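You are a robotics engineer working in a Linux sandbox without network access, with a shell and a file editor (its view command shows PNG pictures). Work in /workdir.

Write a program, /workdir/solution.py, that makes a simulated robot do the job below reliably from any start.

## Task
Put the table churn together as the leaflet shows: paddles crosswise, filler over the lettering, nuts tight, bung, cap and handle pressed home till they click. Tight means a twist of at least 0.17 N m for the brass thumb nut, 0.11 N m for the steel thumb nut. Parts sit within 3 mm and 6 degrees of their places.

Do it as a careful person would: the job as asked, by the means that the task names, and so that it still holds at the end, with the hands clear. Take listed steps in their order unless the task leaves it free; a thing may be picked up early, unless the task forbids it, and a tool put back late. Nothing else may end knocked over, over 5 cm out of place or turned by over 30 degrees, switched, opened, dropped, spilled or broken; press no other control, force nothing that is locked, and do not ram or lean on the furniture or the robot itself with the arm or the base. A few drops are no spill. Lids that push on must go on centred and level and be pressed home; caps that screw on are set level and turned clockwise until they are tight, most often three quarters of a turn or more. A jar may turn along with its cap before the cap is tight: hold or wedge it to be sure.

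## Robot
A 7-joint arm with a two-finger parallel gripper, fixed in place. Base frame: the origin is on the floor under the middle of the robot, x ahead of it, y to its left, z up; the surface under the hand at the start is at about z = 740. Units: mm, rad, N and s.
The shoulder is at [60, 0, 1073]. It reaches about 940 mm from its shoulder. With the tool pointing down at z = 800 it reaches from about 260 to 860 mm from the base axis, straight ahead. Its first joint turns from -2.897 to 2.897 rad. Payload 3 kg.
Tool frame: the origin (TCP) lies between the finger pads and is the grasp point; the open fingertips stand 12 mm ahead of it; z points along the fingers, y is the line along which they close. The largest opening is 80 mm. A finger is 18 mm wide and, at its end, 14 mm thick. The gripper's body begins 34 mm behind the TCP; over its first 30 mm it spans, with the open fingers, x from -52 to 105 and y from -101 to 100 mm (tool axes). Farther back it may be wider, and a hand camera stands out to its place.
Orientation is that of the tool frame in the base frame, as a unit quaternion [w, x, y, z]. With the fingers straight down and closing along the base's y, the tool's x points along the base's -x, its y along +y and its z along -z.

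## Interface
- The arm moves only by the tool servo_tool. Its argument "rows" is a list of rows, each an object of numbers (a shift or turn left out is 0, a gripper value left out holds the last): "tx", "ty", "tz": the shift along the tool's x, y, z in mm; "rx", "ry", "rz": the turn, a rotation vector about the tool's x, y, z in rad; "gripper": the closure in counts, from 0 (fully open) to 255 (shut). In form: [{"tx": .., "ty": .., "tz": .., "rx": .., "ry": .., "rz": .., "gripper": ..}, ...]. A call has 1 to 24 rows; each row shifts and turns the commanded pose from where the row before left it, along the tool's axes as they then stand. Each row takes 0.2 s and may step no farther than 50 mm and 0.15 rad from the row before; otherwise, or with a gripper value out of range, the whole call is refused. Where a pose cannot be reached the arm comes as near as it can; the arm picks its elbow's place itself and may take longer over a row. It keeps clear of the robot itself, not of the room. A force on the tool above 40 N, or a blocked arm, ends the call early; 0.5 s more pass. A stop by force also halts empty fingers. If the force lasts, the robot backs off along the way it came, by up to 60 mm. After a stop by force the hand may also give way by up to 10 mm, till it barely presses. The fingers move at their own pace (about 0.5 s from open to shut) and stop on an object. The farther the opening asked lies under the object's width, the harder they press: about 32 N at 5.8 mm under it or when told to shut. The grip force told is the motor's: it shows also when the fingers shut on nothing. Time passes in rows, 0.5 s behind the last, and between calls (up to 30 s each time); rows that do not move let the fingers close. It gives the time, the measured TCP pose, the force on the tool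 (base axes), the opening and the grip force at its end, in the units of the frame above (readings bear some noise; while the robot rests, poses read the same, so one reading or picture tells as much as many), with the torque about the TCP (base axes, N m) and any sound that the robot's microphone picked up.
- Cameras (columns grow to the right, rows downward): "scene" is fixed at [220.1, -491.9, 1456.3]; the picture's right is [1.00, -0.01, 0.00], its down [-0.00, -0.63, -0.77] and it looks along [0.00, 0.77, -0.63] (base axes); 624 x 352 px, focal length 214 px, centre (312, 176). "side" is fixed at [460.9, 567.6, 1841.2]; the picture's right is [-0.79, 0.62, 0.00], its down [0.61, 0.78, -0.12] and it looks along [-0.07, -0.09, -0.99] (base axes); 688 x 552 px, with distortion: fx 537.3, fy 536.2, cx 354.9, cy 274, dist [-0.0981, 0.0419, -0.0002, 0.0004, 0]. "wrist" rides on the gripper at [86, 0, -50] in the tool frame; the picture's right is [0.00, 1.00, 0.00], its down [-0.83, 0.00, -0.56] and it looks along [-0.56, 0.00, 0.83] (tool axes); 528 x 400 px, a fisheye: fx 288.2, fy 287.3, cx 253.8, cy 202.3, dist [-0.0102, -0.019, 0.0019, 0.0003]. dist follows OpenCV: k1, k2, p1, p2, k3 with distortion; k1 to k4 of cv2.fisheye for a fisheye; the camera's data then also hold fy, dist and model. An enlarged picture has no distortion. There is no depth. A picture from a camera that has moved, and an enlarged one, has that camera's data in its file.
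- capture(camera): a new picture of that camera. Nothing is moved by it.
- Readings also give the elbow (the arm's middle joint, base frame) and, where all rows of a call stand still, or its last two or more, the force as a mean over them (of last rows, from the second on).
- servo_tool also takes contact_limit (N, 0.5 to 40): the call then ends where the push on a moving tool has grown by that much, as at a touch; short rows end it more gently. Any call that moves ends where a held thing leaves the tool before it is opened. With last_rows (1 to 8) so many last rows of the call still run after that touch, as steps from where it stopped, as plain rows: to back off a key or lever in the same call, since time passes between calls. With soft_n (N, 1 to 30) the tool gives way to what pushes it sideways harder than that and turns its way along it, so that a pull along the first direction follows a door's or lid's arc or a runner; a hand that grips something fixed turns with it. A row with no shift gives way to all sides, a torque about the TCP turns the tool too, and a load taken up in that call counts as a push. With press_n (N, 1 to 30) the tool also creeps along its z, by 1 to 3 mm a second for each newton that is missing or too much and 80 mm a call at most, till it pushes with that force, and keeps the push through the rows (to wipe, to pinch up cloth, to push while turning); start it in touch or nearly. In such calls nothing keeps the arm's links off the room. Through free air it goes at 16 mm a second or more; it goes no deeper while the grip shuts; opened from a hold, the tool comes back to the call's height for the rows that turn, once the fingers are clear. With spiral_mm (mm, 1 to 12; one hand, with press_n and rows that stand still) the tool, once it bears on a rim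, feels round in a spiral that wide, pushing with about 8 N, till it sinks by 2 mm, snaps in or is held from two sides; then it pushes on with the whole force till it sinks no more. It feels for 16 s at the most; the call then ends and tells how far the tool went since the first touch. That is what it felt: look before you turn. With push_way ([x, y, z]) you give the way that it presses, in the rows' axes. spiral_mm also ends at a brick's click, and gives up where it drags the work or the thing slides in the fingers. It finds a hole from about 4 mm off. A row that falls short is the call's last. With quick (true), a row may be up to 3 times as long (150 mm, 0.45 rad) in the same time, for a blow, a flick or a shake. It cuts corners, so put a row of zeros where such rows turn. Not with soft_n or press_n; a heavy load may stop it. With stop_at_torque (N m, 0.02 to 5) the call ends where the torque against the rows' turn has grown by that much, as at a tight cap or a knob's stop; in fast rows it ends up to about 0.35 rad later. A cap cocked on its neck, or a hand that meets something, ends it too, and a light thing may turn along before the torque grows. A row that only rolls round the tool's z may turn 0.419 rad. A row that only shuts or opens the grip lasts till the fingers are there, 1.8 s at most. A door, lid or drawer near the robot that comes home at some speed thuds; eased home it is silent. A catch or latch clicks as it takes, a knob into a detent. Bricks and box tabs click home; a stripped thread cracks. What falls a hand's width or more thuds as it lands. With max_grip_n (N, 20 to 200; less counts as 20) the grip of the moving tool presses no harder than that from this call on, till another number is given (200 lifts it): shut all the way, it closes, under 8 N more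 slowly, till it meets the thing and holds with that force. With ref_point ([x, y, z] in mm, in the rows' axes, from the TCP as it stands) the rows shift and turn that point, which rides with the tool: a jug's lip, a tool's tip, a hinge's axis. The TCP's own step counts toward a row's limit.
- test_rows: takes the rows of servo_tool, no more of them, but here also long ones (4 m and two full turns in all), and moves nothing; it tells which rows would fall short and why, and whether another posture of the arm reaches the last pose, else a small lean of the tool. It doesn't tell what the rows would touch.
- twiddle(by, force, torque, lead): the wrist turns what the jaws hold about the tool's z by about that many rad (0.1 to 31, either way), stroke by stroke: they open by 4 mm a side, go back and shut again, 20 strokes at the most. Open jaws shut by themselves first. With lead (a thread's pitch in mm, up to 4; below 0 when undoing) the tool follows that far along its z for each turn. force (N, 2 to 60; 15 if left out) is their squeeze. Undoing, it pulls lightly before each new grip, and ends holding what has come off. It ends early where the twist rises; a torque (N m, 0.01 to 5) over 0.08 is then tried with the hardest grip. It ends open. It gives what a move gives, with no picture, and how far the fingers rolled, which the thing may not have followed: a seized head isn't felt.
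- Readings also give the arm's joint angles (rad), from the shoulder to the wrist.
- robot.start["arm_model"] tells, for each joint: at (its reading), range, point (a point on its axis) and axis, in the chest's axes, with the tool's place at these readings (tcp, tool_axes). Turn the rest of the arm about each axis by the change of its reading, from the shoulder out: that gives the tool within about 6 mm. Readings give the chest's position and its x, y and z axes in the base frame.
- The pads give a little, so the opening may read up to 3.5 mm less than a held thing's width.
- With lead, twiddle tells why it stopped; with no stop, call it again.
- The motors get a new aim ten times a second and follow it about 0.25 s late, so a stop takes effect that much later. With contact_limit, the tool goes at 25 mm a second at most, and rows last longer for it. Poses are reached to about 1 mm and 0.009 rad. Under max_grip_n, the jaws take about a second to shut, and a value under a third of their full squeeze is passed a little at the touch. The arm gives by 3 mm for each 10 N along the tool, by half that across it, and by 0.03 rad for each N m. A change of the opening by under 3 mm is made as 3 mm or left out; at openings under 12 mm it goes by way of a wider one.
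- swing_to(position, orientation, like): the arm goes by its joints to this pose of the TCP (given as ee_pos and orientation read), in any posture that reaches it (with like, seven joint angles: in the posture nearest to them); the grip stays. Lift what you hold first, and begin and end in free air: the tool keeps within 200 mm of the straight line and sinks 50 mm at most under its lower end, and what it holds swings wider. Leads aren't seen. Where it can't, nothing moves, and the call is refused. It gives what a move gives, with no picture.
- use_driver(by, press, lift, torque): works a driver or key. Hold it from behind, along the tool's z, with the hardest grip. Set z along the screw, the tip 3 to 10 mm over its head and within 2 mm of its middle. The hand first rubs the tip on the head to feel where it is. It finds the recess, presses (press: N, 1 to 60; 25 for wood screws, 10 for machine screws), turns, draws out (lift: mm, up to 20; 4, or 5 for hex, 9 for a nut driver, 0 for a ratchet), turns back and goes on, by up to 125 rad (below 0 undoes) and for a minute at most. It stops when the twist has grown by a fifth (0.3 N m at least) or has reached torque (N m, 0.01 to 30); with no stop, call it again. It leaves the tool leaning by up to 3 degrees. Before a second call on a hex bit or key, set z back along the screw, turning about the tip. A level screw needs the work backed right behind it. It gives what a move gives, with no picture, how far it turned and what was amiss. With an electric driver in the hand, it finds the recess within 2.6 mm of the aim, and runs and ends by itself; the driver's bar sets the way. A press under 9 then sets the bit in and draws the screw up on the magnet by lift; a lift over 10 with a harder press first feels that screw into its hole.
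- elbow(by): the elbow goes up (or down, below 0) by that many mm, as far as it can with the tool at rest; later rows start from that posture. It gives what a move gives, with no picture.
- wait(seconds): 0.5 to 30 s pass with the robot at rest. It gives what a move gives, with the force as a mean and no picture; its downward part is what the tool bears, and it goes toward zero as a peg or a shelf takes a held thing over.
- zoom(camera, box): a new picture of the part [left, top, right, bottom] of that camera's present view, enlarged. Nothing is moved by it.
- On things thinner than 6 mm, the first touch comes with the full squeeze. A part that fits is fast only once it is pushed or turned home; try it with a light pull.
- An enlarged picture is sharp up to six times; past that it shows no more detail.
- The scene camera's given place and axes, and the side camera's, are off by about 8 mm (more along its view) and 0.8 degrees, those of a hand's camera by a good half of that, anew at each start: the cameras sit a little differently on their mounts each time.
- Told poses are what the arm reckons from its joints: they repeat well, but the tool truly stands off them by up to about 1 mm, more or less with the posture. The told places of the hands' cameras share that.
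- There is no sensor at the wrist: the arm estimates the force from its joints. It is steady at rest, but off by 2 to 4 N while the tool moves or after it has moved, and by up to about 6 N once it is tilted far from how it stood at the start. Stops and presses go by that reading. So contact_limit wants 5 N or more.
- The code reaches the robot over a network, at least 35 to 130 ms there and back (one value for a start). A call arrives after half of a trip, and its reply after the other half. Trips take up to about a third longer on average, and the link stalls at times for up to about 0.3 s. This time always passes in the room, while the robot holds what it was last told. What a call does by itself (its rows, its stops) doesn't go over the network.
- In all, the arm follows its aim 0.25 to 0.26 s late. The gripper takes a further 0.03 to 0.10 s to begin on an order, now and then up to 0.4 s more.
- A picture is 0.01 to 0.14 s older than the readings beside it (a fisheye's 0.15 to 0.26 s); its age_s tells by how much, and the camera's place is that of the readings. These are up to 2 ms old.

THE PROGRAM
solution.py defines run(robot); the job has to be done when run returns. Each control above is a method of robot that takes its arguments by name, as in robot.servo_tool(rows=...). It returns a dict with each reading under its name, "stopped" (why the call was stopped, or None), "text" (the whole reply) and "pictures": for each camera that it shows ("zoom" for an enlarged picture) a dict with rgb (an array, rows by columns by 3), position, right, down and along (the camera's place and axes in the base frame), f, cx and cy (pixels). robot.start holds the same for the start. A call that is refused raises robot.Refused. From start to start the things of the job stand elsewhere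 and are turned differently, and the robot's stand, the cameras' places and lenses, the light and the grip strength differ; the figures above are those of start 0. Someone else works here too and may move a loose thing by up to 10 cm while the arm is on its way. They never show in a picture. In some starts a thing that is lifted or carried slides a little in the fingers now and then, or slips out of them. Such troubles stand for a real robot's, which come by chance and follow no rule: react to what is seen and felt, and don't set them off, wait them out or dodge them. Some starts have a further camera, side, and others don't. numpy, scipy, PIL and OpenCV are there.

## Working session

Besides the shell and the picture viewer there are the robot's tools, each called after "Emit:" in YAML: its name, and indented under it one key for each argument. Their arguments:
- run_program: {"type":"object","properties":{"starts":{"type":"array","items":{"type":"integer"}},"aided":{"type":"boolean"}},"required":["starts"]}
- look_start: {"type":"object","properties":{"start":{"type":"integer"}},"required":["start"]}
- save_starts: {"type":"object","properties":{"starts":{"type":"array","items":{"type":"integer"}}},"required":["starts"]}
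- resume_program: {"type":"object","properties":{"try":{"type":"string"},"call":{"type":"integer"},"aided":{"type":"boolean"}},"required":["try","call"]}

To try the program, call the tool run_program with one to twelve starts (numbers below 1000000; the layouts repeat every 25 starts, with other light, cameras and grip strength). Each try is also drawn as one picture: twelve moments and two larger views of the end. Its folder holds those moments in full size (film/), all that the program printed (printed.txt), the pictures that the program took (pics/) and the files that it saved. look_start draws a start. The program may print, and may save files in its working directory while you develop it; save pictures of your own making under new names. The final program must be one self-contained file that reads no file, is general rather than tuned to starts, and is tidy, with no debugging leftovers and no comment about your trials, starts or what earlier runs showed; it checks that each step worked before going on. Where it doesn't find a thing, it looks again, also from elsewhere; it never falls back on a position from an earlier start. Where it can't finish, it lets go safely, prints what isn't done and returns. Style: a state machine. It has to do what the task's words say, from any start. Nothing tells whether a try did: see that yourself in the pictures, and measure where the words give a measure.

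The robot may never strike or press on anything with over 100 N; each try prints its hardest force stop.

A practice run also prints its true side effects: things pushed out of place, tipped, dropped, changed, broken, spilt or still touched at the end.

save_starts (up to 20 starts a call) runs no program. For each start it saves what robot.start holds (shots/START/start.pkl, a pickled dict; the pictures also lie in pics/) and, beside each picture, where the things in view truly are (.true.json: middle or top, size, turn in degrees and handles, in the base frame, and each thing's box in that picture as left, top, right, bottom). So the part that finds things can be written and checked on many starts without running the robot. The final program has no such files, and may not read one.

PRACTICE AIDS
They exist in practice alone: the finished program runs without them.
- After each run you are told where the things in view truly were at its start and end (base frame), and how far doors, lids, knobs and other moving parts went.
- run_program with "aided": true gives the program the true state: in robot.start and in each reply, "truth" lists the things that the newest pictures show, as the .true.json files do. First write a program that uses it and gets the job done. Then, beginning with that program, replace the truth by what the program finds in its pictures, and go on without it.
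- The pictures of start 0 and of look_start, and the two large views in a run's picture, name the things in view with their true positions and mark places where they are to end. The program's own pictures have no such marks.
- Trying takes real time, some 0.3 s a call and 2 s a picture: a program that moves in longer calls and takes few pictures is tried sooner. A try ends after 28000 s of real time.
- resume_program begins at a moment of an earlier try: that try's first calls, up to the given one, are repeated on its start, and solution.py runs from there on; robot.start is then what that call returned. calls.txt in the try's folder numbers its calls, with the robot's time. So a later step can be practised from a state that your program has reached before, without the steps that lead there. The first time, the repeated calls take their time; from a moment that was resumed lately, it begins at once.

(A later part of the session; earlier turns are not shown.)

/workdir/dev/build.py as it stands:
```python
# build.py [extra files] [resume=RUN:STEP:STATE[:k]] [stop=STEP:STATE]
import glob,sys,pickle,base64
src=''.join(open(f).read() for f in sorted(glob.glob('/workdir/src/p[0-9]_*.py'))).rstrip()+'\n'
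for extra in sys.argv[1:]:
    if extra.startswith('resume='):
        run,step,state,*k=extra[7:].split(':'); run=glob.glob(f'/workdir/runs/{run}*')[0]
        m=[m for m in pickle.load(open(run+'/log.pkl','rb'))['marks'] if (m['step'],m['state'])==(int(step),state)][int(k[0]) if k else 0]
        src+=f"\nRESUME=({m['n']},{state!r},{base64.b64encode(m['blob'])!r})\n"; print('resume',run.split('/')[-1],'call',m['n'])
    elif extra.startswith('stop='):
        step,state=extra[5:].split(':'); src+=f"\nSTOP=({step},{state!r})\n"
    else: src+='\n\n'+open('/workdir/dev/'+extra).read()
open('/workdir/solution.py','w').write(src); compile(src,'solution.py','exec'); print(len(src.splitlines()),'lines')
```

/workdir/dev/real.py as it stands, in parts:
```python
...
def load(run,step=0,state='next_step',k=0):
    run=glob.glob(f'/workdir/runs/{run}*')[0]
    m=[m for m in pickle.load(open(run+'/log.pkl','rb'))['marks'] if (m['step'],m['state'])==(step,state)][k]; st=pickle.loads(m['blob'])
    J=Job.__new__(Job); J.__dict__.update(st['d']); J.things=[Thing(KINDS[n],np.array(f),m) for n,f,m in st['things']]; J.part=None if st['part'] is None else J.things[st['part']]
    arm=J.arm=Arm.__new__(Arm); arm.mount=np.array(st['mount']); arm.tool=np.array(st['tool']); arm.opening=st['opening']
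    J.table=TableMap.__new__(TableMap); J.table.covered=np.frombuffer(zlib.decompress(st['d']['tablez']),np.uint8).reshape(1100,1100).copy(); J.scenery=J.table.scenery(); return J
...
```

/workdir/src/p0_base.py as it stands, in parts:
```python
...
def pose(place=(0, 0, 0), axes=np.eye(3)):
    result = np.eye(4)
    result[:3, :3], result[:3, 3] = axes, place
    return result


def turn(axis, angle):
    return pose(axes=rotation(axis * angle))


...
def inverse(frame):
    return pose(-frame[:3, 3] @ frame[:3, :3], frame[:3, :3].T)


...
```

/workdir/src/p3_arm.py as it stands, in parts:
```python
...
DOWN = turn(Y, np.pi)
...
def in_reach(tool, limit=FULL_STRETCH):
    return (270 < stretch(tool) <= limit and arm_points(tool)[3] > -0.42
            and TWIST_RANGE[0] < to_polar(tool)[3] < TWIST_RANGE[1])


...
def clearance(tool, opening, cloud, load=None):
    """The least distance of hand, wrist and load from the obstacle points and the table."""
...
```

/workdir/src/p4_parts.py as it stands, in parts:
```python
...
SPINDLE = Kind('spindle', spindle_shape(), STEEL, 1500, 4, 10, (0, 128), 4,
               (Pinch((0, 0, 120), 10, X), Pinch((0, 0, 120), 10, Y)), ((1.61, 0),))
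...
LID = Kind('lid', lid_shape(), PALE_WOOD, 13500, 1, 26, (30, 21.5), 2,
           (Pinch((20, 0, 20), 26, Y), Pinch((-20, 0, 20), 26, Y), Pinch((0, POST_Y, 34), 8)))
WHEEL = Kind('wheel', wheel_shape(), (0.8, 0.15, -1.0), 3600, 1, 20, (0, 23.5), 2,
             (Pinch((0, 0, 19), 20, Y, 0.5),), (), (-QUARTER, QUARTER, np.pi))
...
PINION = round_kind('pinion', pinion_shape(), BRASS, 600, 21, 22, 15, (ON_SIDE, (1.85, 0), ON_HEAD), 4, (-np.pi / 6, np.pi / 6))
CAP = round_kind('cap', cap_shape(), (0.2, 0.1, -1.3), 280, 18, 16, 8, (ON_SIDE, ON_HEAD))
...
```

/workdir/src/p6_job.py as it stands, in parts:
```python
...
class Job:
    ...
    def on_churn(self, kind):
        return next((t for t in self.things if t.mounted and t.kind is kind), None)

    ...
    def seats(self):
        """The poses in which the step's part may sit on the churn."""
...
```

```bash
cd /workdir; cat /tmp/plan.txt | cut -c1-400; grep -n "^==\|^[a-z ]*: " runs/024_start0/printed.txt | cut -c1-170 | head -60; grep -c "== restage" runs/024_start0/printed.txt
```

```text
0 ['second paddle r=831 w24 17/0.6>17/0.4 t0.0', 'wheel r=532 w20 0/0.4>0/0.5 t0.0', 'wheel r=600 w20 0/0.5>0/0.5 t0.0', 'wheel r=600 w20 0/0.5>0/0.5 t0.0', 'wheel r=600 w20 0/0.5>0/0.5 t0.0', 'FAIL handle r=788 grasps=0 spots=93 mountable=True'] 36s
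1 ['first paddle r=430 w24 0/0.4>0/0.2 t0.0', 'lid r=830 w8 23/-0.4>23/0.6 t0.0', 'second brass nut r=708 w22 -11/0.6>-11/0.5 t0.0', 'wheel r=705 w20 6/1.6>6/0.6 t0.0', 'wheel r=680 w20 0/0.4>0/0.4 t0.0', 'wheel r=680 w20 0/0.4>0/0.4 t0.0', 'wheel r=680 w20 0/0.4>0/0.4 t0.0', 'handle r=545 w21 -40/-1.1>43/0.9 t0.0'] 43s
2 ['second paddle r=813 w24 17/0.3>17/0.7 t0.0', 'lid r=840 w8 -40/3.1>-40/0.6 t0.0', 'FAIL cap r=770 grasps=0 spots=76 mountable=True', 'wheel r=642 w20 0/0.1>0/0.6 t0.0', 'wheel r=640 w20 0/0.4>0/0.4 t0.0', 'wheel r=640 w20 0/0.4>0/0.4 t0.0', 'wheel r=640 w20 0/0.4>0/0.4 t0.0', 'handle r=674 w21 0/2.3>0/0.3 t1.4', 'handle r=580 w21 -40/0.3>43/0.8 t0.0'] 46s
3 ['second paddle r=800 w24 6/0.9>6/0.3 t0.0', 'wheel r=624 w20 0/1.4>0/0.3 t0.0', 'wheel r=680 w20 0/0.3>0/0.3 t0.0', 'wheel r=680 w20 0/0.3>0/0.3 t0.0', 'wheel r=680 w20 0/0.3>0/0.3 t0.0', 'handle r=549 w21 34/1.0>-49/1.0 t0.0'] 36s
4 ['collar r=551 w25.8 -17/0.4>-17/0.3 t0.0', 'wheel r=493 w20 0/-0.2>0/0.6 t0.0', 'wheel r=600 w20 0/0.4>0/0.4 t0.0', 'wheel r=600 w20 0/0.4>0/0.4 t0.0', 'wheel r=600 w20 0/0.4>0/0.4 t0.0', 'handle r=563 w21 34/1.5>-49/0.9 t0.0'] 39s
5 ['lid r=840 w8 17/0.4>17/0.6 t0.0', 'FAIL first brass nut r=794 grasps=0 spots=103 mountable=True', 'second brass nut r=814 w22 23/0.4>23/0.5 t0.0', 'wheel r=554 w20 0/-0.5>0/0.5 t0.0', 'wheel r=560 w20 0/0.5>0/0.5 t0.0', 'wheel r=560 w20 0/0.5>0/0.5 t0.0', 'wheel r=560 w20 0/0.5>0/0.5 t0.0', 'handle r=622 w21 29/2.7>-54/1.1 t0.0'] 42s
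6 ['wheel r=588 w20 0/-0.4>0/0.2 t0.0', 'wheel r=600 w20 0/0.2>0/0.2 t0.0', 'wheel r=600 w20 0/0.2>0/0.2 t0.0', 'wheel r=600 w20 0/0.2>0/0.2 t0.0', 'handle r=470 w21 -40/-0.3>43/0.7 t0.0'] 39s
7 ['cap r=805 w18 17/-0.4>17/0.2 t0.0', 'wheel r=674 w20 0/0.5>0/0.4 t0.0', 'wheel r=600 w20 0/0.4>0/0.4 t0.0', 'wheel r=600 w20 0/0.4>0/0.4 t0.0', 'wheel r=600 w20 0/0.4>0/0.4 t0.0', 'handle r=438 w21 17/0.3>-57/-1.2 t0.2'] 28s
8 ['second paddle r=846 w8 17/-0.1>17/0.6 t0.0', 'FAIL lid r=802 grasps=256 spots=0 mountable=True', 'first brass nut r=585 w22 0/0.4>0/0.4 t0.0', 'first brass nut r=600 w22 0/0.4>0/0.4 t0.0', 'first brass nut r=600 w22 0/0.4>0/0.4 t0.0', 'first brass nut r=600 w22 0/0.4>0/0.4 t0.0', 'wheel r=764 w20 6/-0.0>6/0.5 t0.0', 'wheel r=600 w20 0/0.5>0/0.5 t0.0', 'wheel r=600 w20 0/0.5>0/0.5 t0.0', 'wheel
1:== restage [wheel] call 636 t=0 wall=979
19:== restage [wheel] call 652 t=1458 wall=1025
37:== restage [wheel] call 668 t=1492 wall=1067
55:== restage [wheel] call 684 t=1527 wall=1111
73:== restage [wheel] call 700 t=1561 wall=1154
91:== restage [wheel] call 716 t=1594 wall=1195
109:== restage [wheel] call 732 t=1627 wall=1235
126:== restage [wheel] call 747 t=1660 wall=1277
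144:== restage [wheel] call 763 t=1696 wall=1324
161:== restage [wheel] call 778 t=1730 wall=1367
179:== restage [wheel] call 794 t=1765 wall=1409
197:== restage [wheel] call 810 t=1800 wall=1452
206:wheel: a move was stopped: stopped in row 6: the held thing left the tool; the commanded pose is now the measured one
207:== recover [wheel] call 818 t=1821 wall=1479
211:== survey [wheel] call 821 t=1828 wall=1483
234:== restage [wheel] call 855 t=1890 wall=1546
239:wheel: the part is not where it was seen
240:== recover [wheel] call 859 t=1906 wall=1566
244:== survey [wheel] call 862 t=1912 wall=1571
265:== restage [wheel] call 896 t=1972 wall=1628
283:== restage [wheel] call 912 t=2009 wall=1672
300:== restage [wheel] call 927 t=2042 wall=1712
317:== restage [wheel] call 942 t=2075 wall=1753
334:== restage [wheel] call 957 t=2108 wall=1793
351:== restage [wheel] call 972 t=2141 wall=1830
368:== restage [wheel] call 987 t=2174 wall=1866
385:== restage [wheel] call 1002 t=2207 wall=1901
402:== restage [wheel] call 1017 t=2240 wall=1935
419:== restage [wheel] call 1032 t=2274 wall=1968
436:== restage [wheel] call 1047 t=2308 wall=2005
453:== restage [wheel] call 1062 t=2341 wall=2040
470:== restage [wheel] call 1077 t=2375 wall=2077
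487:== restage [wheel] call 1092 t=2410 wall=2114
504:== restage [wheel] call 1107 t=2443 wall=2149
512:wheel: a move was stopped: stopped in row 8: the held thing left the tool; the commanded pose is now the measured one
513:== recover [wheel] call 1114 t=2463 wall=2171
517:== survey [wheel] call 1117 t=2469 wall=2175
538:== restage [wheel] call 1150 t=2527 wall=2222
556:== restage [wheel] call 1166 t=2565 wall=2263
574:== restage [wheel] call 1182 t=2601 wall=2303
591:== restage [wheel] call 1197 t=2634 wall=2343
609:== restage [wheel] call 1213 t=2668 wall=2380
627:== restage [wheel] call 1229 t=2702 wall=2420
645:== restage [wheel] call 1245 t=2734 wall=2457
663:== restage [wheel] call 1261 t=2768 wall=2496
680:== restage [wheel] call 1276 t=2800 wall=2534
689:wheel: a move was stopped: stopped in row 5: the held thing left the tool; the commanded pose is now the measured one
690:== recover [wheel] call 1284 t=2819 wall=2557
694:== survey [wheel] call 1287 t=2825 wall=2561
715:== restage [wheel] call 1320 t=2885 wall=2610
733:== restage [wheel] call 1336 t=2922 wall=2652
742:wheel: a move was stopped: stopped in row 7: the held thing left the tool; the commanded pose is now the measured one
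743:== recover [wheel] call 1344 t=2943 wall=2677
747:== survey [wheel] call 1347 t=2949 wall=2681
768:== restage [wheel] call 1380 t=3007 wall=2730
786:== restage [wheel] call 1396 t=3044 wall=2775
803:== restage [wheel] call 1411 t=3078 wall=2817
820:== restage [wheel] call 1426 t=3111 wall=2858
837:== restage [wheel] call 1441 t=3145 wall=2903
854:== restage [wheel] call 1456 t=3178 wall=2945
82
```

```bash
cd /workdir; sed -i "s/ {'stops so far': '[^']*'}//" runs/024_start0/printed.txt; grep -n "^wheel: " runs/024_start0/printed.txt | cut -c1-200; grep -n "force on the tool\|blocked\|backed" runs/024_start0/printed.txt | cut -c1-330 | head; sed -n 195,245p runs/024_start0/printed.txt | cut -c1-200
```

```text
206:wheel: a move was stopped: stopped in row 6: the held thing left the tool; the commanded pose is now the measured one
239:wheel: the part is not where it was seen
512:wheel: a move was stopped: stopped in row 8: the held thing left the tool; the commanded pose is now the measured one
689:wheel: a move was stopped: stopped in row 5: the held thing left the tool; the commanded pose is now the measured one
742:wheel: a move was stopped: stopped in row 7: the held thing left the tool; the commanded pose is now the measured one
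1019:wheel: a move was stopped: stopped in row 6: the held thing left the tool; the commanded pose is now the measured one
1428:wheel: a move was stopped: stopped in row 7: the held thing left the tool; the commanded pose is now the measured one
1548:wheel: a move was stopped: stopped in row 6: the held thing left the tool; the commanded pose is now the measured one
   #809 servo_tool   p=[582.0, 298.8, 788.4] F=[0.8, -0.8, -3.5] M=[0.07, 0.07, -0.14] w=29.3 
   #810 servo_tool   p=[582.8, 298.7, 818.5] F=[0.3, -0.5, -2.0] M=[-0.07, -0.14, -0.12] w=29.3 
== restage [wheel] call 810 t=1800 wall=1452
   #811 servo_tool  [163] p=[582.8, 298.8, 818.4] F=[0.1, -0.4, -2.0] M=[-0.08, -0.15, -0.13] w=29.3 
   #812 servo_tool   p=[582.3, 297.8, 818.8] F=[0.7, -0.6, -1.1] M=[-0.05, -0.06, 0.03] w=29.3 
   #813 servo_tool   p=[581.6, 298.2, 806.6] F=[0.0, -0.4, 0.9] M=[0.01, -0.03, -0.06] w=29.3 
   fit#814 wheel 0.60 [582.02 297.91 740.22] yaw -122.3 tilt 0.0 (0.3s)
   #815 servo_tool   p=[582.3, 297.9, 786.8] F=[0.8, 0.0, 0.1] M=[0.07, -0.05, -0.1] w=29.3 
   #816 servo_tool   p=[581.4, 298.1, 763.2] F=[1.6, -0.3, 1.3] M=[-0.11, 0.14, 0.08] w=29.3 
   #817 servo_tool  [255] p=[581.5, 298.1, 762.7] F=[0.9, -0.9, 3.3] M=[-0.02, 0.22, 0.16] w=18.3 
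   #818 servo_tool   p=[582.2, 297.8, 790.6] F=[1.3, -0.1, -3.6] M=[-0.04, 0.15, -0.11] w=0.0 stopped in row 6: the held thing left the tool; the commanded pose is now the measured one
wheel: a move was stopped: stopped in row 6: the held thing left the tool; the commanded pose is now the measured one
== recover [wheel] call 818 t=1821 wall=1479
   #819 wait {'seconds': 1.5}  p=[582.1, 297.8, 790.5] F=[0.7, -0.1, -3.3] M=[-0.08, 0.1, -0.08] w=0.0 
   #820 servo_tool  [163] p=[582.2, 297.8, 790.5] F=[0.8, -0.1, -3.2] M=[-0.08, 0.11, -0.08] w=29.0 
   #821 servo_tool   p=[582.2, 297.7, 881.1] F=[2.1, -0.5, -1.2] M=[0.08, 0.2, -0.03] w=29.0 
== survey [wheel] call 821 t=1828 wall=1483
   #822 servo_tool  [0] p=[582.2, 297.7, 881.0] F=[2.1, -0.4, -1.3] M=[0.08, 0.21, -0.03] w=79.8 
   #823 servo_tool   p=[582.4, 298.0, 1044.4] F=[1.4, -1.1, 0.0] M=[0.02, 0.14, -0.06] w=79.8 
   #824 swing_to {'q': [-0.173, 0.159, -0.269, 1.969, -0.536, 1.194, -1.122]}  p=[534.3, -313.6, 1044.8] F=[0.4, -0.8, -0.7] M=[0.05, -0.14, -0.22] w=79.8 
   #825 servo_tool   p=[532.5, -316.2, 1044.9] F=[0.7, -1.0, -1.5] M=[-0.01, -0.14, -0.06] w=79.8 
   #827 servo_tool   p=[627.1, -25.8, 1043.8] F=[1.2, -0.2, -0.2] M=[-0.21, 0.03, -0.23] w=79.8 
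   #829 servo_tool   p=[560.4, 268.4, 1045.7] F=[-0.2, -2.4, -0.9] M=[0.29, 0.01, 0.04] w=79.8 
   #831 servo_tool   p=[351.7, 488.4, 1044.7] F=[0.3, 0.8, -2.0] M=[-0.15, 0.0, 0.02] w=79.8 
   #833 servo_tool   p=[58.6, 568.7, 1045.6] F=[3.2, 1.0, -0.2] M=[-0.07, 0.26, -0.09] w=79.8 
   #836 servo_tool   p=[-232.9, 486.0, 1046.2] F=[2.6, 1.3, -1.1] M=[-0.11, 0.16, 0.18] w=79.8 
   #839 servo_tool   p=[114.6, 756.0, 1041.6] F=[0.2, -0.5, -0.5] M=[-0.07, 0.04, 0.12] w=79.8 
   #841 servo_tool   p=[114.5, 756.3, 1044.9] F=[0.3, -1.5, -0.5] M=[0.15, 0.06, 0.11] w=79.8 
   #842 servo_tool   p=[403.9, 674.4, 1046.5] F=[-0.2, 0.8, 0.8] M=[0.1, 0.01, -0.03] w=79.8 
   #844 servo_tool   p=[639.8, 488.2, 1044.4] F=[1.0, 1.4, 1.1] M=[-0.07, 0.07, -0.14] w=79.8 
   #846 servo_tool   p=[783.8, 223.7, 1045.4] F=[1.5, 0.4, -2.2] M=[-0.13, 0.07, -0.11] w=79.8 
   #848 servo_tool   p=[813.7, -76.3, 1045.4] F=[1.4, 0.5, -2.0] M=[0.0, 0.03, -0.06] w=79.8 
   #850 servo_tool   p=[791.9, -73.2, 1121.4] F=[-0.1, -0.9, -1.8] M=[-0.11, -0.03, 0.03] w=79.8 
   #851 servo_tool   p=[517.5, 455.6, 1119.1] F=[2.0, -1.3, -1.7] M=[0.04, 0.03, -0.23] w=79.8 
   fit#852 lid 0.29 [510.23 505.17 839.87] yaw 170.3 tilt 0.3 (0.3s)
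   fit#852 lid 0.64 [484.67 509.69 839.86] yaw 170.2 tilt 0.3 (3.7s)
   #853 servo_tool   p=[564.6, 247.9, 1119.5] F=[2.9, -0.9, -0.2] M=[-0.02, 0.13, -0.15] w=79.8 
   #854 servo_tool   p=[565.2, 248.8, 1041.7] F=[-0.1, -0.6, 1.2] M=[0.03, -0.02, -0.02] w=79.8 
   patch#855 A=4224 [580. 301.] None [ 0.77  0.17 -1.  ] wheel=0.68/t0.0 0.7s
== restage [wheel] call 855 t=1890 wall=1546
   #856 servo_tool  [163] p=[565.2, 248.8, 1041.8] F=[-0.1, -0.6, 1.3] M=[0.04, -0.03, -0.02] w=29.0 
   #857 servo_tool   p=[581.5, 299.0, 1041.6] F=[1.2, -0.7, -1.0] M=[-0.09, 0.07, 0.02] w=29.0 
   #858 servo_tool   p=[583.5, 298.5, 807.5] F=[1.7, -0.3, -1.2] M=[-0.04, 0.14, 0.0] w=29.0 
   fit#859 wheel 0.07 [584.25 294.9  740.18] yaw -124.0 tilt 0.0 (0.3s)
wheel: the part is not where it was seen
== recover [wheel] call 859 t=1906 wall=1566
   #860 wait {'seconds': 1.5}  p=[583.6, 298.5, 807.6] F=[1.7, -0.2, -1.1] M=[-0.04, 0.15, 0.0] w=29.0 
   #861 servo_tool  [134] p=[583.6, 298.5, 807.6] F=[1.7, -0.5, -1.1] M=[-0.01, 0.14, -0.01] w=38.0 
   #862 servo_tool   p=[583.1, 298.8, 898.0] F=[0.8, -2.1, -2.1] M=[0.04, -0.05, -0.08] w=38.0 
== survey [wheel] call 862 t=1912 wall=1571
   #863 servo_tool  [0] p=[583.2, 298.7, 898.0] F=[0.8, -2.1, -2.1] M=[0.04, -0.05, -0.08] w=80.0 
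```

```bash
cd /workdir/dev; cat > w1.py <<'EOF'
from real import *
J=load('023',10,'find'); J.part=p=[t for t in J.things if t.kind is WHEEL][0]
lid=J.on_churn(LID)
for t in J.things:
    if t.mounted: print(t.kind.name,(inverse(lid.frame)@t.frame)[:3,3].round(1))
for gz in (21,23.5,25,26):
  for a in (0,0.25,0.45):
    seat=J.seats()[0]; tool=seat@turn(Z,a)@pose((0,0,gz))@DOWN
    print(gz,a,in_reach(tool),[(t.kind.name,round(clearance(tool,w,t.cloud),1)) for t in J.things if t.kind in (CAP,PINION,SPINDLE,LID) for w in (29,25)])
EOF
python3 w1.py; python3 build.py dbg.py stop=0:next_step
```

```text
crock [ -0.2  -0.2 -98.2]
collar [ -0.1  -0.  -44.2]
brass nut [77.6  0.9 11.6]
brass nut [-79.1   0.9  11.6]
bung [  0.  -37.2  -0. ]
cap [-0.   0.5 47.7]
paddle [ -0.   -0.4 -68.1]
spindle [  0.4  -4.  -91.7]
paddle [ -0.2  -0.2 -30.3]
lid [0. 0. 0.]
pinion [-0.2  0.5 22.6]
21 0 True [('cap', np.float64(0.0)), ('cap', np.float64(0.0)), ('spindle', np.float64(0.5)), ('spindle', np.float64(2.5)), ('lid', np.float64(10.0)), ('lid', np.float64(8.4)), ('pinion', np.float64(5.0)), ('pinion', np.float64(6.3))]
21 0.25 True [('cap', np.float64(0.0)), ('cap', np.float64(0.0)), ('spindle', np.float64(0.0)), ('spindle', np.float64(1.2)), ('lid', np.float64(9.6)), ('lid', np.float64(8.5)), ('pinion', np.float64(3.9)), ('pinion', np.float64(5.6))]
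21 0.45 True [('cap', np.float64(0.2)), ('cap', np.float64(0.5)), ('spindle', np.float64(6.1)), ('spindle', np.float64(6.2)), ('lid', np.float64(9.8)), ('lid', np.float64(8.4)), ('pinion', np.float64(4.7)), ('pinion', np.float64(6.1))]
23.5 0 True [('cap', np.float64(0.0)), ('cap', np.float64(0.0)), ('spindle', np.float64(1.5)), ('spindle', np.float64(2.9)), ('lid', np.float64(10.4)), ('lid', np.float64(8.4)), ('pinion', np.float64(5.7)), ('pinion', np.float64(7.5))]
23.5 0.25 True [('cap', np.float64(0.0)), ('cap', np.float64(0.0)), ('spindle', np.float64(0.5)), ('spindle', np.float64(1.8)), ('lid', np.float64(10.5)), ('lid', np.float64(8.5)), ('pinion', np.float64(4.8)), ('pinion', np.float64(6.5))]
23.5 0.45 True [('cap', np.float64(0.2)), ('cap', np.float64(0.5)), ('spindle', np.float64(6.2)), ('spindle', np.float64(6.3)), ('lid', np.float64(10.4)), ('lid', np.float64(8.4)), ('pinion', np.float64(5.4)), ('pinion', np.float64(6.8))]
25 0 True [('cap', np.float64(0.0)), ('cap', np.float64(0.5)), ('spindle', np.float64(2.4)), ('spindle', np.float64(3.8)), ('lid', np.float64(10.4)), ('lid', np.float64(8.4)), ('pinion', np.float64(6.0)), ('pinion', np.float64(8.0))]
25 0.25 True [('cap', np.float64(0.0)), ('cap', np.float64(0.5)), ('spindle', np.float64(1.7)), ('spindle', np.float64(3.0)), ('lid', np.float64(10.5)), ('lid', np.float64(8.5)), ('pinion', np.float64(4.8)), ('pinion', np.float64(6.7))]
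25 0.45 True [('cap', np.float64(0.5)), ('cap', np.float64(0.6)), ('spindle', np.float64(6.7)), ('spindle', np.float64(6.8)), ('lid', np.float64(10.4)), ('lid', np.float64(8.4)), ('pinion', np.float64(5.8)), ('pinion', np.float64(7.3))]
26 0 True [('cap', np.float64(0.0)), ('cap', np.float64(1.5)), ('spindle', np.float64(3.1)), ('spindle', np.float64(4.6)), ('lid', np.float64(10.4)), ('lid', np.float64(8.4)), ('pinion', np.float64(6.0)), ('pinion', np.float64(8.0))]
26 0.25 True [('cap', np.float64(0.0)), ('cap', np.float64(0.9)), ('spindle', np.float64(2.7)), ('spindle', np.float64(3.6)), ('lid', np.float64(10.5)), ('lid', np.float64(8.5)), ('pinion', np.float64(4.8)), ('pinion', np.float64(6.7))]
26 0.45 True [('cap', np.float64(1.5)), ('cap', np.float64(1.5)), ('spindle', np.float64(7.2)), ('spindle', np.float64(7.3)), ('lid', np.float64(10.4)), ('lid', np.float64(8.4)), ('pinion', np.float64(5.8)), ('pinion', np.float64(7.3))]
1853 lines
```

Emit:
run_program:
  starts: [1,2,3,4,5,6]
  aided: true

```text
start 1: the program ran to its end; ended at 208 s after 110 calls; force stops 0; side effects: none; picture: runs/025_start1/film.png
truly, at the start (base frame, mm): churn crock middle [502.0, 382.0, 804.0], turned -32.0 degrees; churn spindle middle [498.0, 596.0, 821.0], turned -32.0 degrees; churn paddle middle [292.0, 585.0, 752.0], turned 34.0 degrees; churn paddle middle [350.0, 318.0, 752.0], turned 100.0 degrees; paddle collar middle [191.0, 568.0, 747.0], turned 80.0 degrees; churn lid middle [872.0, 172.0, 767.0], turned -152.0 degrees; churn pinion middle [436.0, 621.0, 750.0], turned 62.0 degrees; crank wheel middle [687.0, 322.0, 760.0], turned 88.0 degrees; brass thumb nut middle [460.0, 265.0, 747.0], turned -47.0 degrees; brass thumb nut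 middle [609.0, 447.0, 747.0], turned 171.0 degrees; spindle cap middle [356.0, 526.0, 748.0], turned 166.0 degrees; steel thumb nut middle [553.0, 145.0, 746.0], turned -19.0 degrees; crank handle middle [602.0, 118.0, 750.0], turned 130.0 degrees; filler bung middle [656.0, 466.0, 752.0], turned 141.0 degrees
truly, at the end (base frame, mm): churn crock middle [502.0, 382.0, 804.0], turned -32.0 degrees; churn spindle middle [498.0, 596.0, 821.0], turned -32.0 degrees; churn paddle middle [292.0, 585.0, 752.0], turned 34.0 degrees; churn paddle middle [350.0, 318.0, 752.0], turned 100.0 degrees; paddle collar middle [191.0, 568.0, 747.0], turned 80.0 degrees; churn lid middle [872.0, 172.0, 767.0], turned -152.0 degrees; churn pinion middle [436.0, 621.0, 750.0], turned 62.0 degrees; crank wheel middle [687.0, 322.0, 760.0], turned 88.0 degrees; brass thumb nut middle [460.0, 265.0, 747.0], turned -47.0 degrees; brass thumb nut middle [609.0, 447.0, 747.0], turned 171.0 degrees; spindle cap middle [356.0, 526.0, 748.0], turned 166.0 degrees; steel thumb nut middle [553.0, 145.0, 746.0], turned -19.0 degrees; crank handle middle [602.0, 118.0, 750.0], turned 130.0 degrees; filler bung middle [656.0, 466.0, 752.0], turned 141.0 degrees; spindle holder middle [501.0, 599.0, 749.0], turned -47.0 degrees; table churn leaflet middle [754.0, 581.0, 873.0], turned -42.0 degrees
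== survey [spindle] call 0 t=0 wall=0
   #1 servo_tool  [0] p=[471.0, -42.1, 1016.4] F=[-0.4, -0.1, -0.4] M=[-0.02, -0.04, 0.01] w=80.2  
   #3 swing_to {'q': [-0.354, 0.159, -0.36, 1.957, -0.522, 1.203, -1.147]}  p=[434.6, -429.9, 1052.9] F=[0.0, -1.8, 1.2] M=[0.29, 0.18, 0.03] w=80.2  
   fit#5 other 0.68 [ 437.59 -426.99 1045.38] yaw 39.0 tilt 148.4 (0.2s)
   patch#29 A=6528 [493. 606.] ('spindle holder', 11) [ 0.24  0.27 -0.36] spindle holder=0.48/t0.0 paddle=0.21/t0.0 wheel=0.12/t0.0 1.5s
spindle: not found: pinion
== recover [spindle] call 60 t=114 wall=148
   #61 wait {'seconds': 1.5}  p=[222.6, 523.6, 1033.9] F=[-0.7, 1.1, 3.2] M=[-0.07, 0.02, 0.06] w=80.2  
   #62 servo_tool  [0] p=[222.6, 523.6, 1033.9] F=[-0.7, 1.0, 3.2] M=[-0.06, 0.02, 0.06] w=80.2  
== survey [spindle] call 63 t=120 wall=153
   #64 servo_tool  [0] p=[222.5, 523.6, 1033.9] F=[-0.6, 1.0, 3.2] M=[-0.07, 0.03, 0.06] w=80.2  
   #66 swing_to {'q': [2.149, 0.155, -0.009, 1.963, -0.576, 1.213, -1.103]}  p=[-168.6, 521.5, 1045.4] F=[0.9, 1.4, 1.2] M=[0.1, 0.13, 0.0] w=80.2  
   fit#68 other 0.69 [-167.58  523.19 1046.14] yaw -159.6 tilt 148.4 (0.1s)
   fit#94 crock 0.82 [503.76 380.3  740.53] yaw 148.4 tilt 0.0 (0.2s)
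   patch#97 A=260 [561. 428.] ('brass thumb nut', 51) [ 0.07  0.12 -1.05] pinion=0.27/t1.6 1.4s
   patch#100 A=1236 [444. 622.] ('churn pinion', 8) [ 0.31  0.69 -0.81] pinion=0.53/t0.0 1.4s
== study_crock [spindle] call 100 t=184 wall=217
   fit#110 crock 0.67 [500.14 382.07 740.67] yaw 148.5 tilt 0.0 (0.3s)
   calib 0.63 [ 91.98  -1.46 -53.3 ] [-0.0073  0.0073  0.0042] [501.8 381.9 740. ] [None, np.float64(0.08237037037037037)]

start 2: the program ran to its end; ended at 160 s after 78 calls; force stops 0; side effects: none; picture: runs/025_start2/film.png
truly, at the start (base frame, mm): churn crock middle [542.0, 436.0, 804.0], turned 44.0 degrees; churn spindle middle [472.0, 614.0, 821.0], turned -51.0 degrees; churn paddle middle [218.0, 624.0, 752.0], turned -112.0 degrees; churn paddle middle [385.0, 745.0, 752.0], turned 111.0 degrees; paddle collar middle [405.0, 305.0, 747.0], turned 98.0 degrees; churn lid middle [852.0, 279.0, 767.0], turned -76.0 degrees; churn pinion middle [402.0, 646.0, 750.0], turned -21.0 degrees; crank wheel middle [672.0, 193.0, 760.0], turned 172.0 degrees; brass thumb nut middle [353.0, 535.0, 747.0], turned -157.0 degrees; brass thumb nut middle [369.0, 458.0, 747.0], turned -82.0 degrees; spindle cap middle [616.0, 532.0, 748.0], turned -99.0 degrees; steel thumb nut middle [530.0, 212.0, 746.0], turned 0.0 degrees; crank handle middle [636.0, 322.0, 750.0], turned -19.0 degrees; filler bung middle [285.0, 506.0, 752.0], turned -68.0 degrees
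truly, at the end (base frame, mm): churn crock middle [542.0, 436.0, 804.0], turned 44.0 degrees; churn spindle middle [472.0, 614.0, 821.0], turned -51.0 degrees; churn paddle middle [218.0, 624.0, 752.0], turned -112.0 degrees; churn paddle middle [385.0, 745.0, 752.0], turned 111.0 degrees; paddle collar middle [405.0, 305.0, 747.0], turned 98.0 degrees; churn lid middle [852.0, 279.0, 767.0], turned -76.0 degrees; churn pinion middle [402.0, 646.0, 750.0], turned -21.0 degrees; crank wheel middle [672.0, 193.0, 760.0], turned 172.0 degrees; brass thumb nut middle [353.0, 535.0, 747.0], turned -157.0 degrees; brass thumb nut middle [369.0, 458.0, 747.0], turned -82.0 degrees; spindle cap middle [616.0, 532.0, 748.0], turned -99.0 degrees; steel thumb nut middle [530.0, 212.0, 746.0], turned 0.0 degrees; crank handle middle [636.0, 322.0, 750.0], turned -19.0 degrees; filler bung middle [285.0, 506.0, 752.0], turned -68.0 degrees; spindle holder middle [476.0, 615.0, 749.0], turned -66.0 degrees; table churn leaflet middle [706.0, 643.0, 873.0], turned -49.0 degrees
== survey [spindle] call 0 t=0 wall=0
   #1 servo_tool  [0] p=[0.0, 445.1, 1044.4] F=[0.1, 0.0, 0.0] M=[0.0, 0.01, 0.0] w=79.9  
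   #4 swing_to {'q': [1.993, 0.15, 0.012, 1.953, -0.576, 1.22, -1.114]}  p=[-96.4, 549.6, 1053.3] F=[-0.3, 2.2, -2.3] M=[0.02, -0.18, -0.35] w=79.9  
   fit#6 other 0.86 [ -98.44  551.46 1055.47] yaw -166.3 tilt 149.2 (0.2s)
== study_crock [spindle] call 67 t=133 wall=157
   fit#78 crock 0.63 [543.03 436.78 740.02] yaw 43.9 tilt 0.0 (0.2s)
   calib 0.65 [ 85.25   2.47 -45.03] [-0.0093  0.0018 -0.0018] [541.6 436.1 740. ] [None, np.float64(0.0)]

start 3: the program ran to its end; ended at 262 s after 153 calls; force stops 0; side effects: none; picture: runs/025_start3/film.png
truly, at the start (base frame, mm): churn crock middle [479.0, 274.0, 804.0], turned 3.0 degrees; churn spindle middle [402.0, 563.0, 821.0], turned -25.0 degrees; churn paddle middle [183.0, 595.0, 752.0], turned 123.0 degrees; churn paddle middle [387.0, 730.0, 752.0], turned 148.0 degrees; paddle collar middle [618.0, 387.0, 747.0], turned -94.0 degrees; churn lid middle [742.0, 234.0, 767.0], turned 37.0 degrees; churn pinion middle [366.0, 475.0, 750.0], turned -68.0 degrees; crank wheel middle [684.0, 18.0, 760.0], turned -72.0 degrees; brass thumb nut middle [659.0, 435.0, 747.0], turned -21.0 degrees; brass thumb nut middle [214.0, 328.0, 747.0], turned -101.0 degrees; spindle cap middle [481.0, 491.0, 748.0], turned -129.0 degrees; steel thumb nut middle [613.0, 153.0, 746.0], turned -75.0 degrees; crank handle middle [593.0, 65.0, 750.0], turned 64.0 degrees; filler bung middle [411.0, 437.0, 752.0], turned -57.0 degrees
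truly, at the end (base frame, mm): churn crock middle [479.0, 274.0, 804.0], turned 3.0 degrees; churn spindle middle [402.0, 563.0, 821.0], turned -25.0 degrees; churn paddle middle [183.0, 595.0, 752.0], turned 123.0 degrees; churn paddle middle [387.0, 730.0, 752.0], turned 148.0 degrees; paddle collar middle [618.0, 387.0, 747.0], turned -94.0 degrees; churn lid middle [742.0, 234.0, 767.0], turned 37.0 degrees; churn pinion middle [366.0, 475.0, 750.0], turned -68.0 degrees; crank wheel middle [684.0, 18.0, 760.0], turned -72.0 degrees; brass thumb nut middle [659.0, 435.0, 747.0], turned -21.0 degrees; brass thumb nut middle [214.0, 328.0, 747.0], turned -101.0 degrees; spindle cap middle [481.0, 491.0, 748.0], turned -129.0 degrees; steel thumb nut middle [613.0, 153.0, 746.0], turned -75.0 degrees; crank handle middle [593.0, 65.0, 750.0], turned 64.0 degrees; filler bung middle [411.0, 437.0, 752.0], turned -57.0 degrees; table churn leaflet middle [700.0, 588.0, 873.0], turned -43.0 degrees; spindle holder middle [405.0, 566.0, 749.0], turned -40.0 degrees
017.3] F=[-1.2, 1.3, -2.0] M=[-0.07, -0.19, 0.08] w=79.9  
spindle: swing_to was refused: it found no way there; nothing moved
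== recover [spindle] call 122 t=224 wall=251
   #123 wait {'seconds': 1.5}  p=[547.6, 566.7, 1059.3] F=[1.4, 1.8, -2.1] M=[0.07, 0.37, 0.0] w=79.9  
   #124 servo_tool  [0] p=[547.6, 566.7, 1059.3] F=[1.5, 1.7, -2.1] M=[0.11, 0.36, 0.01] w=79.9  
== survey [spindle] call 125 t=228 wall=254
   #126 servo_tool  [0] p=[547.6, 566.7, 1059.3] F=[1.5, 1.8, -2.2] M=[0.09, 0.39, 0.01] w=79.9  
spindle: swing_to was refused: it found no way there; nothing moved
== recover [spindle] call 127 t=231 wall=257
   #128 wait {'seconds': 1.5}  p=[547.7, 566.7, 1059.3] F=[1.4, 1.9, -2.3] M=[0.08, 0.36, 0.0] w=79.9  
   #129 servo_tool  [0] p=[547.6, 566.7, 1059.3] F=[1.4, 1.7, -2.2] M=[0.08, 0.39, -0.01] w=79.9  
== survey [spindle] call 130 t=236 wall=260
   #131 servo_tool  [0] p=[547.7, 566.7, 1059.3] F=[1.5, 1.7, -2.2] M=[0.1, 0.4, 0.0] w=79.9  
spindle: swing_to was refused: it found no way there; nothing moved
== recover [spindle] call 132 t=239 wall=262
   #133 wait {'seconds': 1.5}  p=[547.6, 566.7, 1059.2] F=[1.5, 1.8, -2.1] M=[0.1, 0.37, 0.01] w=79.9  
   #134 servo_tool  [0] p=[547.7, 566.7, 1059.3] F=[1.5, 1.7, -2.1] M=[0.08, 0.37, -0.03] w=79.9  
== survey [spindle] call 135 t=243 wall=265
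   #136 servo_tool  [0] p=[547.6, 566.7, 1059.3] F=[1.4, 1.8, -2.1] M=[0.08, 0.38, 0.0] w=79.9  
spindle: swing_to was refused: it found no way there; nothing moved
== recover [spindle] call 137 t=246 wall=268
   #138 wait {'seconds': 1.5}  p=[547.6, 566.7, 1059.3] F=[1.4, 1.8, -2.2] M=[0.09, 0.38, 0.0] w=79.9  
   #139 servo_tool  [0] p=[547.6, 566.7, 1059.3] F=[1.5, 1.8, -2.2] M=[0.09, 0.38, 0.0] w=79.9  
== survey [spindle] call 140 t=251 wall=271
   #141 servo_tool  [0] p=[547.7, 566.7, 1059.3] F=[1.5, 1.8, -2.1] M=[0.08, 0.37, 0.01] w=79.9  
spindle: swing_to was refused: it found no way there; nothing moved
== recover [spindle] call 142 t=254 wall=273
   #143 wait {'seconds': 1.5}  p=[547.6, 566.7, 1059.3] F=[1.6, 1.8, -2.2] M=[0.08, 0.41, -0.01] w=79.9  
   #144 servo_tool  [0] p=[547.7, 566.7, 1059.2] F=[1.5, 1.8, -2.1] M=[0.1, 0.39, 0.01] w=79.9  
== survey [spindle] call 145 t=258 wall=276
   #146 servo_tool  [0] p=[547.6, 566.7, 1059.3] F=[1.4, 1.7, -2.1] M=[0.11, 0.39, -0.01] w=79.9  
spindle: swing_to was refused: it found no way there; nothing moved
== recover [spindle] call 147 t=262 wall=278
== finish [spindle] call 147 t=262 wall=278

start 4: the program ran to its end; ended at 148 s after 71 calls; force stops 0; side effects: none; picture: runs/025_start4/film.png
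truly, at the start (base frame, mm): churn crock middle [382.0, 421.0, 804.0], turned -41.0 degrees; churn spindle middle [314.0, 600.0, 821.0], turned -54.0 degrees; churn paddle middle [250.0, 739.0, 752.0], turned 95.0 degrees; churn paddle middle [159.0, 479.0, 752.0], turned -57.0 degrees; paddle collar middle [281.0, 505.0, 747.0], turned -150.0 degrees; churn lid middle [688.0, 249.0, 767.0], turned -109.0 degrees; churn pinion middle [583.0, 413.0, 750.0], turned 66.0 degrees; crank wheel middle [537.0, 124.0, 760.0], turned -27.0 degrees; brass thumb nut middle [97.0, 597.0, 747.0], turned 13.0 degrees; brass thumb nut middle [537.0, 281.0, 747.0], turned 112.0 degrees; spindle cap middle [337.0, 699.0, 748.0], turned -172.0 degrees; steel thumb nut middle [368.0, 196.0, 746.0], turned -158.0 degrees; crank handle middle [614.0, 79.0, 750.0], turned 91.0 degrees; filler bung middle [253.0, 394.0, 752.0], turned 139.0 degrees
truly, at the end (base frame, mm): churn crock middle [382.0, 421.0, 804.0], turned -41.0 degrees; churn spindle middle [314.0, 600.0, 821.0], turned -54.0 degrees; churn paddle middle [250.0, 739.0, 752.0], turned 95.0 degrees; churn paddle middle [159.0, 479.0, 752.0], turned -57.0 degrees; paddle collar middle [281.0, 505.0, 747.0], turned -150.0 degrees; churn lid middle [688.0, 249.0, 767.0], turned -109.0 degrees; churn pinion middle [583.0, 413.0, 750.0], turned 66.0 degrees; crank wheel middle [537.0, 124.0, 760.0], turned -27.0 degrees; brass thumb nut middle [97.0, 597.0, 747.0], turned 13.0 degrees; brass thumb nut middle [537.0, 281.0, 747.0], turned 112.0 degrees; spindle cap middle [337.0, 699.0, 748.0], turned -172.0 degrees; steel thumb nut middle [368.0, 196.0, 746.0], turned -158.0 degrees; crank handle middle [614.0, 79.0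, 750.0], turned 91.0 degrees; filler bung middle [253.0, 394.0, 752.0], turned 139.0 degrees; spindle holder middle [318.0, 602.0, 749.0], turned -69.0 degrees; table churn leaflet middle [623.0, 671.0, 873.0], turned -41.0 degrees
== survey [spindle] call 0 t=0 wall=0
   #1 servo_tool  [0] p=[467.0, 45.4, 1084.5] F=[0.0, 0.0, -0.1] M=[0.0, 0.0, -0.03] w=80.0  
   #3 swing_to {'q': [-0.288, 0.162, -0.431, 1.958, -0.504, 1.19, -1.161]}  p=[435.8, -430.3, 1052.6] F=[0.7, -1.0, -0.5] M=[-0.04, 0.25, -0.11] w=80.0  
   fit#5 other 0.82 [ 436.68 -429.88 1047.5 ] yaw 39.1 tilt 148.4 (0.2s)
   patch#30 A=5296 [319. 600.] ('spindle holder', 2) [ 0.26  0.26 -0.36] spindle holder=0.48/t0.0 paddle=0.18/t0.0 wheel=0.12/t0.0 1.5s
   patch#43 A=836 [535. 282.] ('brass thumb nut', 2) [ 0.32  0.72 -1.  ] brass nut=0.58/t0.0 handle=0.43/t0.0 bung=0.22/t0.0 1.6s
== study_crock [spindle] call 61 t=122 wall=154
   fit#71 crock 0.60 [382.56 421.54 740.09] yaw 138.9 tilt 0.0 (0.3s)
   calib 0.68 [ 88.44   2.17 -53.9 ] [-0.0041 -0.0083  0.    ] [381.8 420.5 739.6] [None, np.float64(0.10903703703703704)]

start 5: the program ran to its end; ended at 241 s after 139 calls; force stops 0; side effects: none; picture: runs/025_start5/film.png
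truly, at the start (base frame, mm): churn crock middle [630.0, 351.0, 804.0], turned -57.0 degrees; churn spindle middle [388.0, 484.0, 821.0], turned -30.0 degrees; churn paddle middle [511.0, 545.0, 752.0], turned 76.0 degrees; churn paddle middle [483.0, 247.0, 752.0], turned 170.0 degrees; paddle collar middle [393.0, 370.0, 747.0], turned 111.0 degrees; churn lid middle [893.0, 106.0, 767.0], turned 106.0 degrees; churn pinion middle [245.0, 510.0, 750.0], turned 69.0 degrees; crank wheel middle [594.0, 148.0, 760.0], turned -43.0 degrees; brass thumb nut middle [706.0, 461.0, 747.0], turned 160.0 degrees; brass thumb nut middle [870.0, -83.0, 747.0], turned 147.0 degrees; spindle cap middle [510.0, 410.0, 748.0], turned -121.0 degrees; steel thumb nut middle [794.0, 6.0, 746.0], turned 85.0 degrees; crank handle middle [700.0, -15.0, 750.0], turned 152.0 degrees; filler bung middle [321.0, 464.0, 752.0], turned 175.0 degrees
truly, at the end (base frame, mm): churn crock middle [630.0, 351.0, 804.0], turned -57.0 degrees; churn spindle middle [388.0, 484.0, 821.0], turned -30.0 degrees; churn paddle middle [511.0, 545.0, 752.0], turned 76.0 degrees; churn paddle middle [483.0, 247.0, 752.0], turned 170.0 degrees; paddle collar middle [393.0, 370.0, 747.0], turned 111.0 degrees; churn lid middle [893.0, 106.0, 767.0], turned 106.0 degrees; churn pinion middle [245.0, 510.0, 750.0], turned 69.0 degrees; crank wheel middle [594.0, 148.0, 760.0], turned -43.0 degrees; brass thumb nut middle [706.0, 461.0, 747.0], turned 160.0 degrees; brass thumb nut middle [870.0, -83.0, 747.0], turned 147.0 degrees; spindle cap middle [510.0, 410.0, 748.0], turned -121.0 degrees; steel thumb nut middle [794.0, 6.0, 746.0], turned 85.0 degrees; crank handle middle [700.0, -15.0, 750.0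], turned 152.0 degrees; filler bung middle [321.0, 464.0, 752.0], turned 175.0 degrees; spindle holder middle [391.0, 487.0, 749.0], turned -45.0 degrees
1.1, 0.1, -2.6] M=[0.04, 0.03, 0.22] w=80.0  
spindle: swing_to was refused: it found no way there; nothing moved
== recover [spindle] call 108 t=203 wall=230
   #109 wait {'seconds': 1.5}  p=[406.8, 430.9, 1053.4] F=[0.6, 1.4, -3.4] M=[-0.03, 0.01, 0.09] w=80.0  
   #110 servo_tool  [0] p=[406.7, 430.9, 1053.4] F=[0.7, 1.4, -3.2] M=[-0.02, 0.01, 0.09] w=80.0  
== survey [spindle] call 111 t=208 wall=234
   #112 servo_tool  [0] p=[406.8, 430.9, 1053.4] F=[0.6, 1.4, -3.3] M=[-0.03, 0.01, 0.09] w=80.0  
spindle: swing_to was refused: it found no way there; nothing moved
== recover [spindle] call 113 t=211 wall=236
   #114 wait {'seconds': 1.5}  p=[406.8, 430.9, 1053.4] F=[0.6, 1.2, -3.4] M=[-0.01, 0.0, 0.09] w=80.0  
   #115 servo_tool  [0] p=[406.8, 430.9, 1053.4] F=[0.6, 1.4, -3.4] M=[-0.03, 0.01, 0.09] w=80.0  
== survey [spindle] call 116 t=215 wall=239
   #117 servo_tool  [0] p=[406.8, 430.9, 1053.4] F=[0.6, 1.4, -3.5] M=[-0.03, 0.0, 0.09] w=80.0  
spindle: swing_to was refused: it found no way there; nothing moved
== recover [spindle] call 118 t=218 wall=242
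   #119 wait {'seconds': 1.5}  p=[406.8, 430.9, 1053.4] F=[0.8, 1.5, -3.3] M=[-0.03, 0.02, 0.08] w=80.0  
   #120 servo_tool  [0] p=[406.8, 430.9, 1053.4] F=[0.7, 1.3, -3.3] M=[-0.02, 0.01, 0.08] w=80.0  
== survey [spindle] call 121 t=223 wall=245
   #122 servo_tool  [0] p=[406.8, 430.9, 1053.4] F=[0.8, 1.3, -3.3] M=[-0.02, 0.03, 0.08] w=80.0  
spindle: swing_to was refused: it found no way there; nothing moved
== recover [spindle] call 123 t=226 wall=247
   #124 wait {'seconds': 1.5}  p=[406.8, 430.9, 1053.4] F=[0.7, 1.3, -3.5] M=[-0.03, 0.01, 0.09] w=80.0  
   #125 servo_tool  [0] p=[406.8, 430.9, 1053.4] F=[0.7, 1.5, -3.2] M=[-0.03, 0.01, 0.09] w=80.0  
== survey [spindle] call 126 t=230 wall=250
   #127 servo_tool  [0] p=[406.8, 430.9, 1053.4] F=[0.6, 1.4, -3.4] M=[-0.03, 0.0, 0.09] w=80.0  
spindle: swing_to was refused: it found no way there; nothing moved
== recover [spindle] call 128 t=234 wall=252
   #129 wait {'seconds': 1.5}  p=[406.8, 430.9, 1053.4] F=[0.7, 1.2, -3.4] M=[0.0, 0.0, 0.1] w=80.0  
   #130 servo_tool  [0] p=[406.8, 430.9, 1053.4] F=[0.8, 1.3, -3.5] M=[-0.02, 0.0, 0.09] w=80.0  
== survey [spindle] call 131 t=238 wall=256
   #132 servo_tool  [0] p=[406.8, 430.9, 1053.4] F=[0.8, 1.3, -3.4] M=[-0.02, 0.01, 0.09] w=80.0  
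spindle: swing_to was refused: it found no way there; nothing moved
== recover [spindle] call 133 t=241 wall=258
== finish [spindle] call 133 t=241 wall=258

start 6: the program ran to its end; ended at 157 s after 78 calls; force stops 0; side effects: none; picture: runs/025_start6/film.png
truly, at the start (base frame, mm): churn crock middle [425.0, 477.0, 804.0], turned 24.0 degrees; churn spindle middle [315.0, 613.0, 821.0], turned -40.0 degrees; churn paddle middle [69.0, 646.0, 752.0], turned -160.0 degrees; churn paddle middle [199.0, 459.0, 752.0], turned -112.0 degrees; paddle collar middle [291.0, 391.0, 747.0], turned 159.0 degrees; churn lid middle [750.0, 291.0, 767.0], turned 70.0 degrees; churn pinion middle [87.0, 536.0, 750.0], turned -87.0 degrees; crank wheel middle [545.0, 333.0, 760.0], turned -18.0 degrees; brass thumb nut middle [247.0, 654.0, 747.0], turned 97.0 degrees; brass thumb nut middle [280.0, 537.0, 747.0], turned -99.0 degrees; spindle cap middle [193.0, 557.0, 748.0], turned -138.0 degrees; steel thumb nut middle [436.0, 274.0, 746.0], turned -123.0 degrees; crank handle middle [537.0, 111.0, 750.0], turned 174.0 degrees; filler bung middle [373.0, 283.0, 752.0], turned -165.0 degrees
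truly, at the end (base frame, mm): churn crock middle [425.0, 477.0, 804.0], turned 24.0 degrees; churn spindle middle [315.0, 613.0, 821.0], turned -40.0 degrees; churn paddle middle [69.0, 646.0, 752.0], turned -160.0 degrees; churn paddle middle [199.0, 459.0, 752.0], turned -112.0 degrees; paddle collar middle [291.0, 391.0, 747.0], turned 159.0 degrees; churn lid middle [750.0, 291.0, 767.0], turned 70.0 degrees; churn pinion middle [87.0, 536.0, 750.0], turned -87.0 degrees; crank wheel middle [545.0, 333.0, 760.0], turned -18.0 degrees; brass thumb nut middle [247.0, 654.0, 747.0], turned 97.0 degrees; brass thumb nut middle [280.0, 537.0, 747.0], turned -99.0 degrees; spindle cap middle [193.0, 557.0, 748.0], turned -138.0 degrees; steel thumb nut middle [436.0, 274.0, 746.0], turned -123.0 degrees; crank handle middle [537.0, 111.0, 750.0], turned 174.0 degrees; filler bung middle [373.0, 283.0, 752.0], turned -165.0 degrees; table churn leaflet middle [613.0, 672.0, 873.0], turned -40.0 degrees; spindle holder middle [319.0, 616.0, 749.0], turned -55.0 degrees
== survey [spindle] call 0 t=0 wall=0
   #1 servo_tool  [0] p=[0.7, 429.5, 1093.5] F=[0.1, -0.1, 0.2] M=[0.02, 0.02, 0.0] w=80.0  
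   #4 swing_to {'q': [2.023, 0.152, -0.019, 1.951, -0.567, 1.223, -1.117]}  p=[-96.0, 548.8, 1052.3] F=[-0.9, 1.3, 0.9] M=[-0.03, -0.1, -0.21] w=80.0  
   fit#6 other 0.71 [ -95.11  547.51 1047.98] yaw -166.7 tilt 148.8 (0.2s)
== study_crock [spindle] call 67 t=130 wall=160
   fit#78 crock 0.56 [425.14 478.07 740.7 ] yaw 23.4 tilt 0.0 (0.2s)
   calib 0.61 [ 88.43  -0.11 -53.94] [-0.0001 -0.0121 -0.0038] [425.1 476.5 740.1] [np.float64(0.08325925925925926), None]
```

```bash
ls /workdir/runs
```

```text
003_start0
004_start0
005_start0
006_start0
007_start0
008_start0
009_start0
009_start8
010_start0
011_start0
012_start0
013_start0
014_start0
015_start0
016_start0
017_start0
018_start0
019_start0
020_start0
021_start0
022_start0
023_start0
024_start0
025_start1
025_start2
025_start3
025_start4
025_start5
025_start6
```

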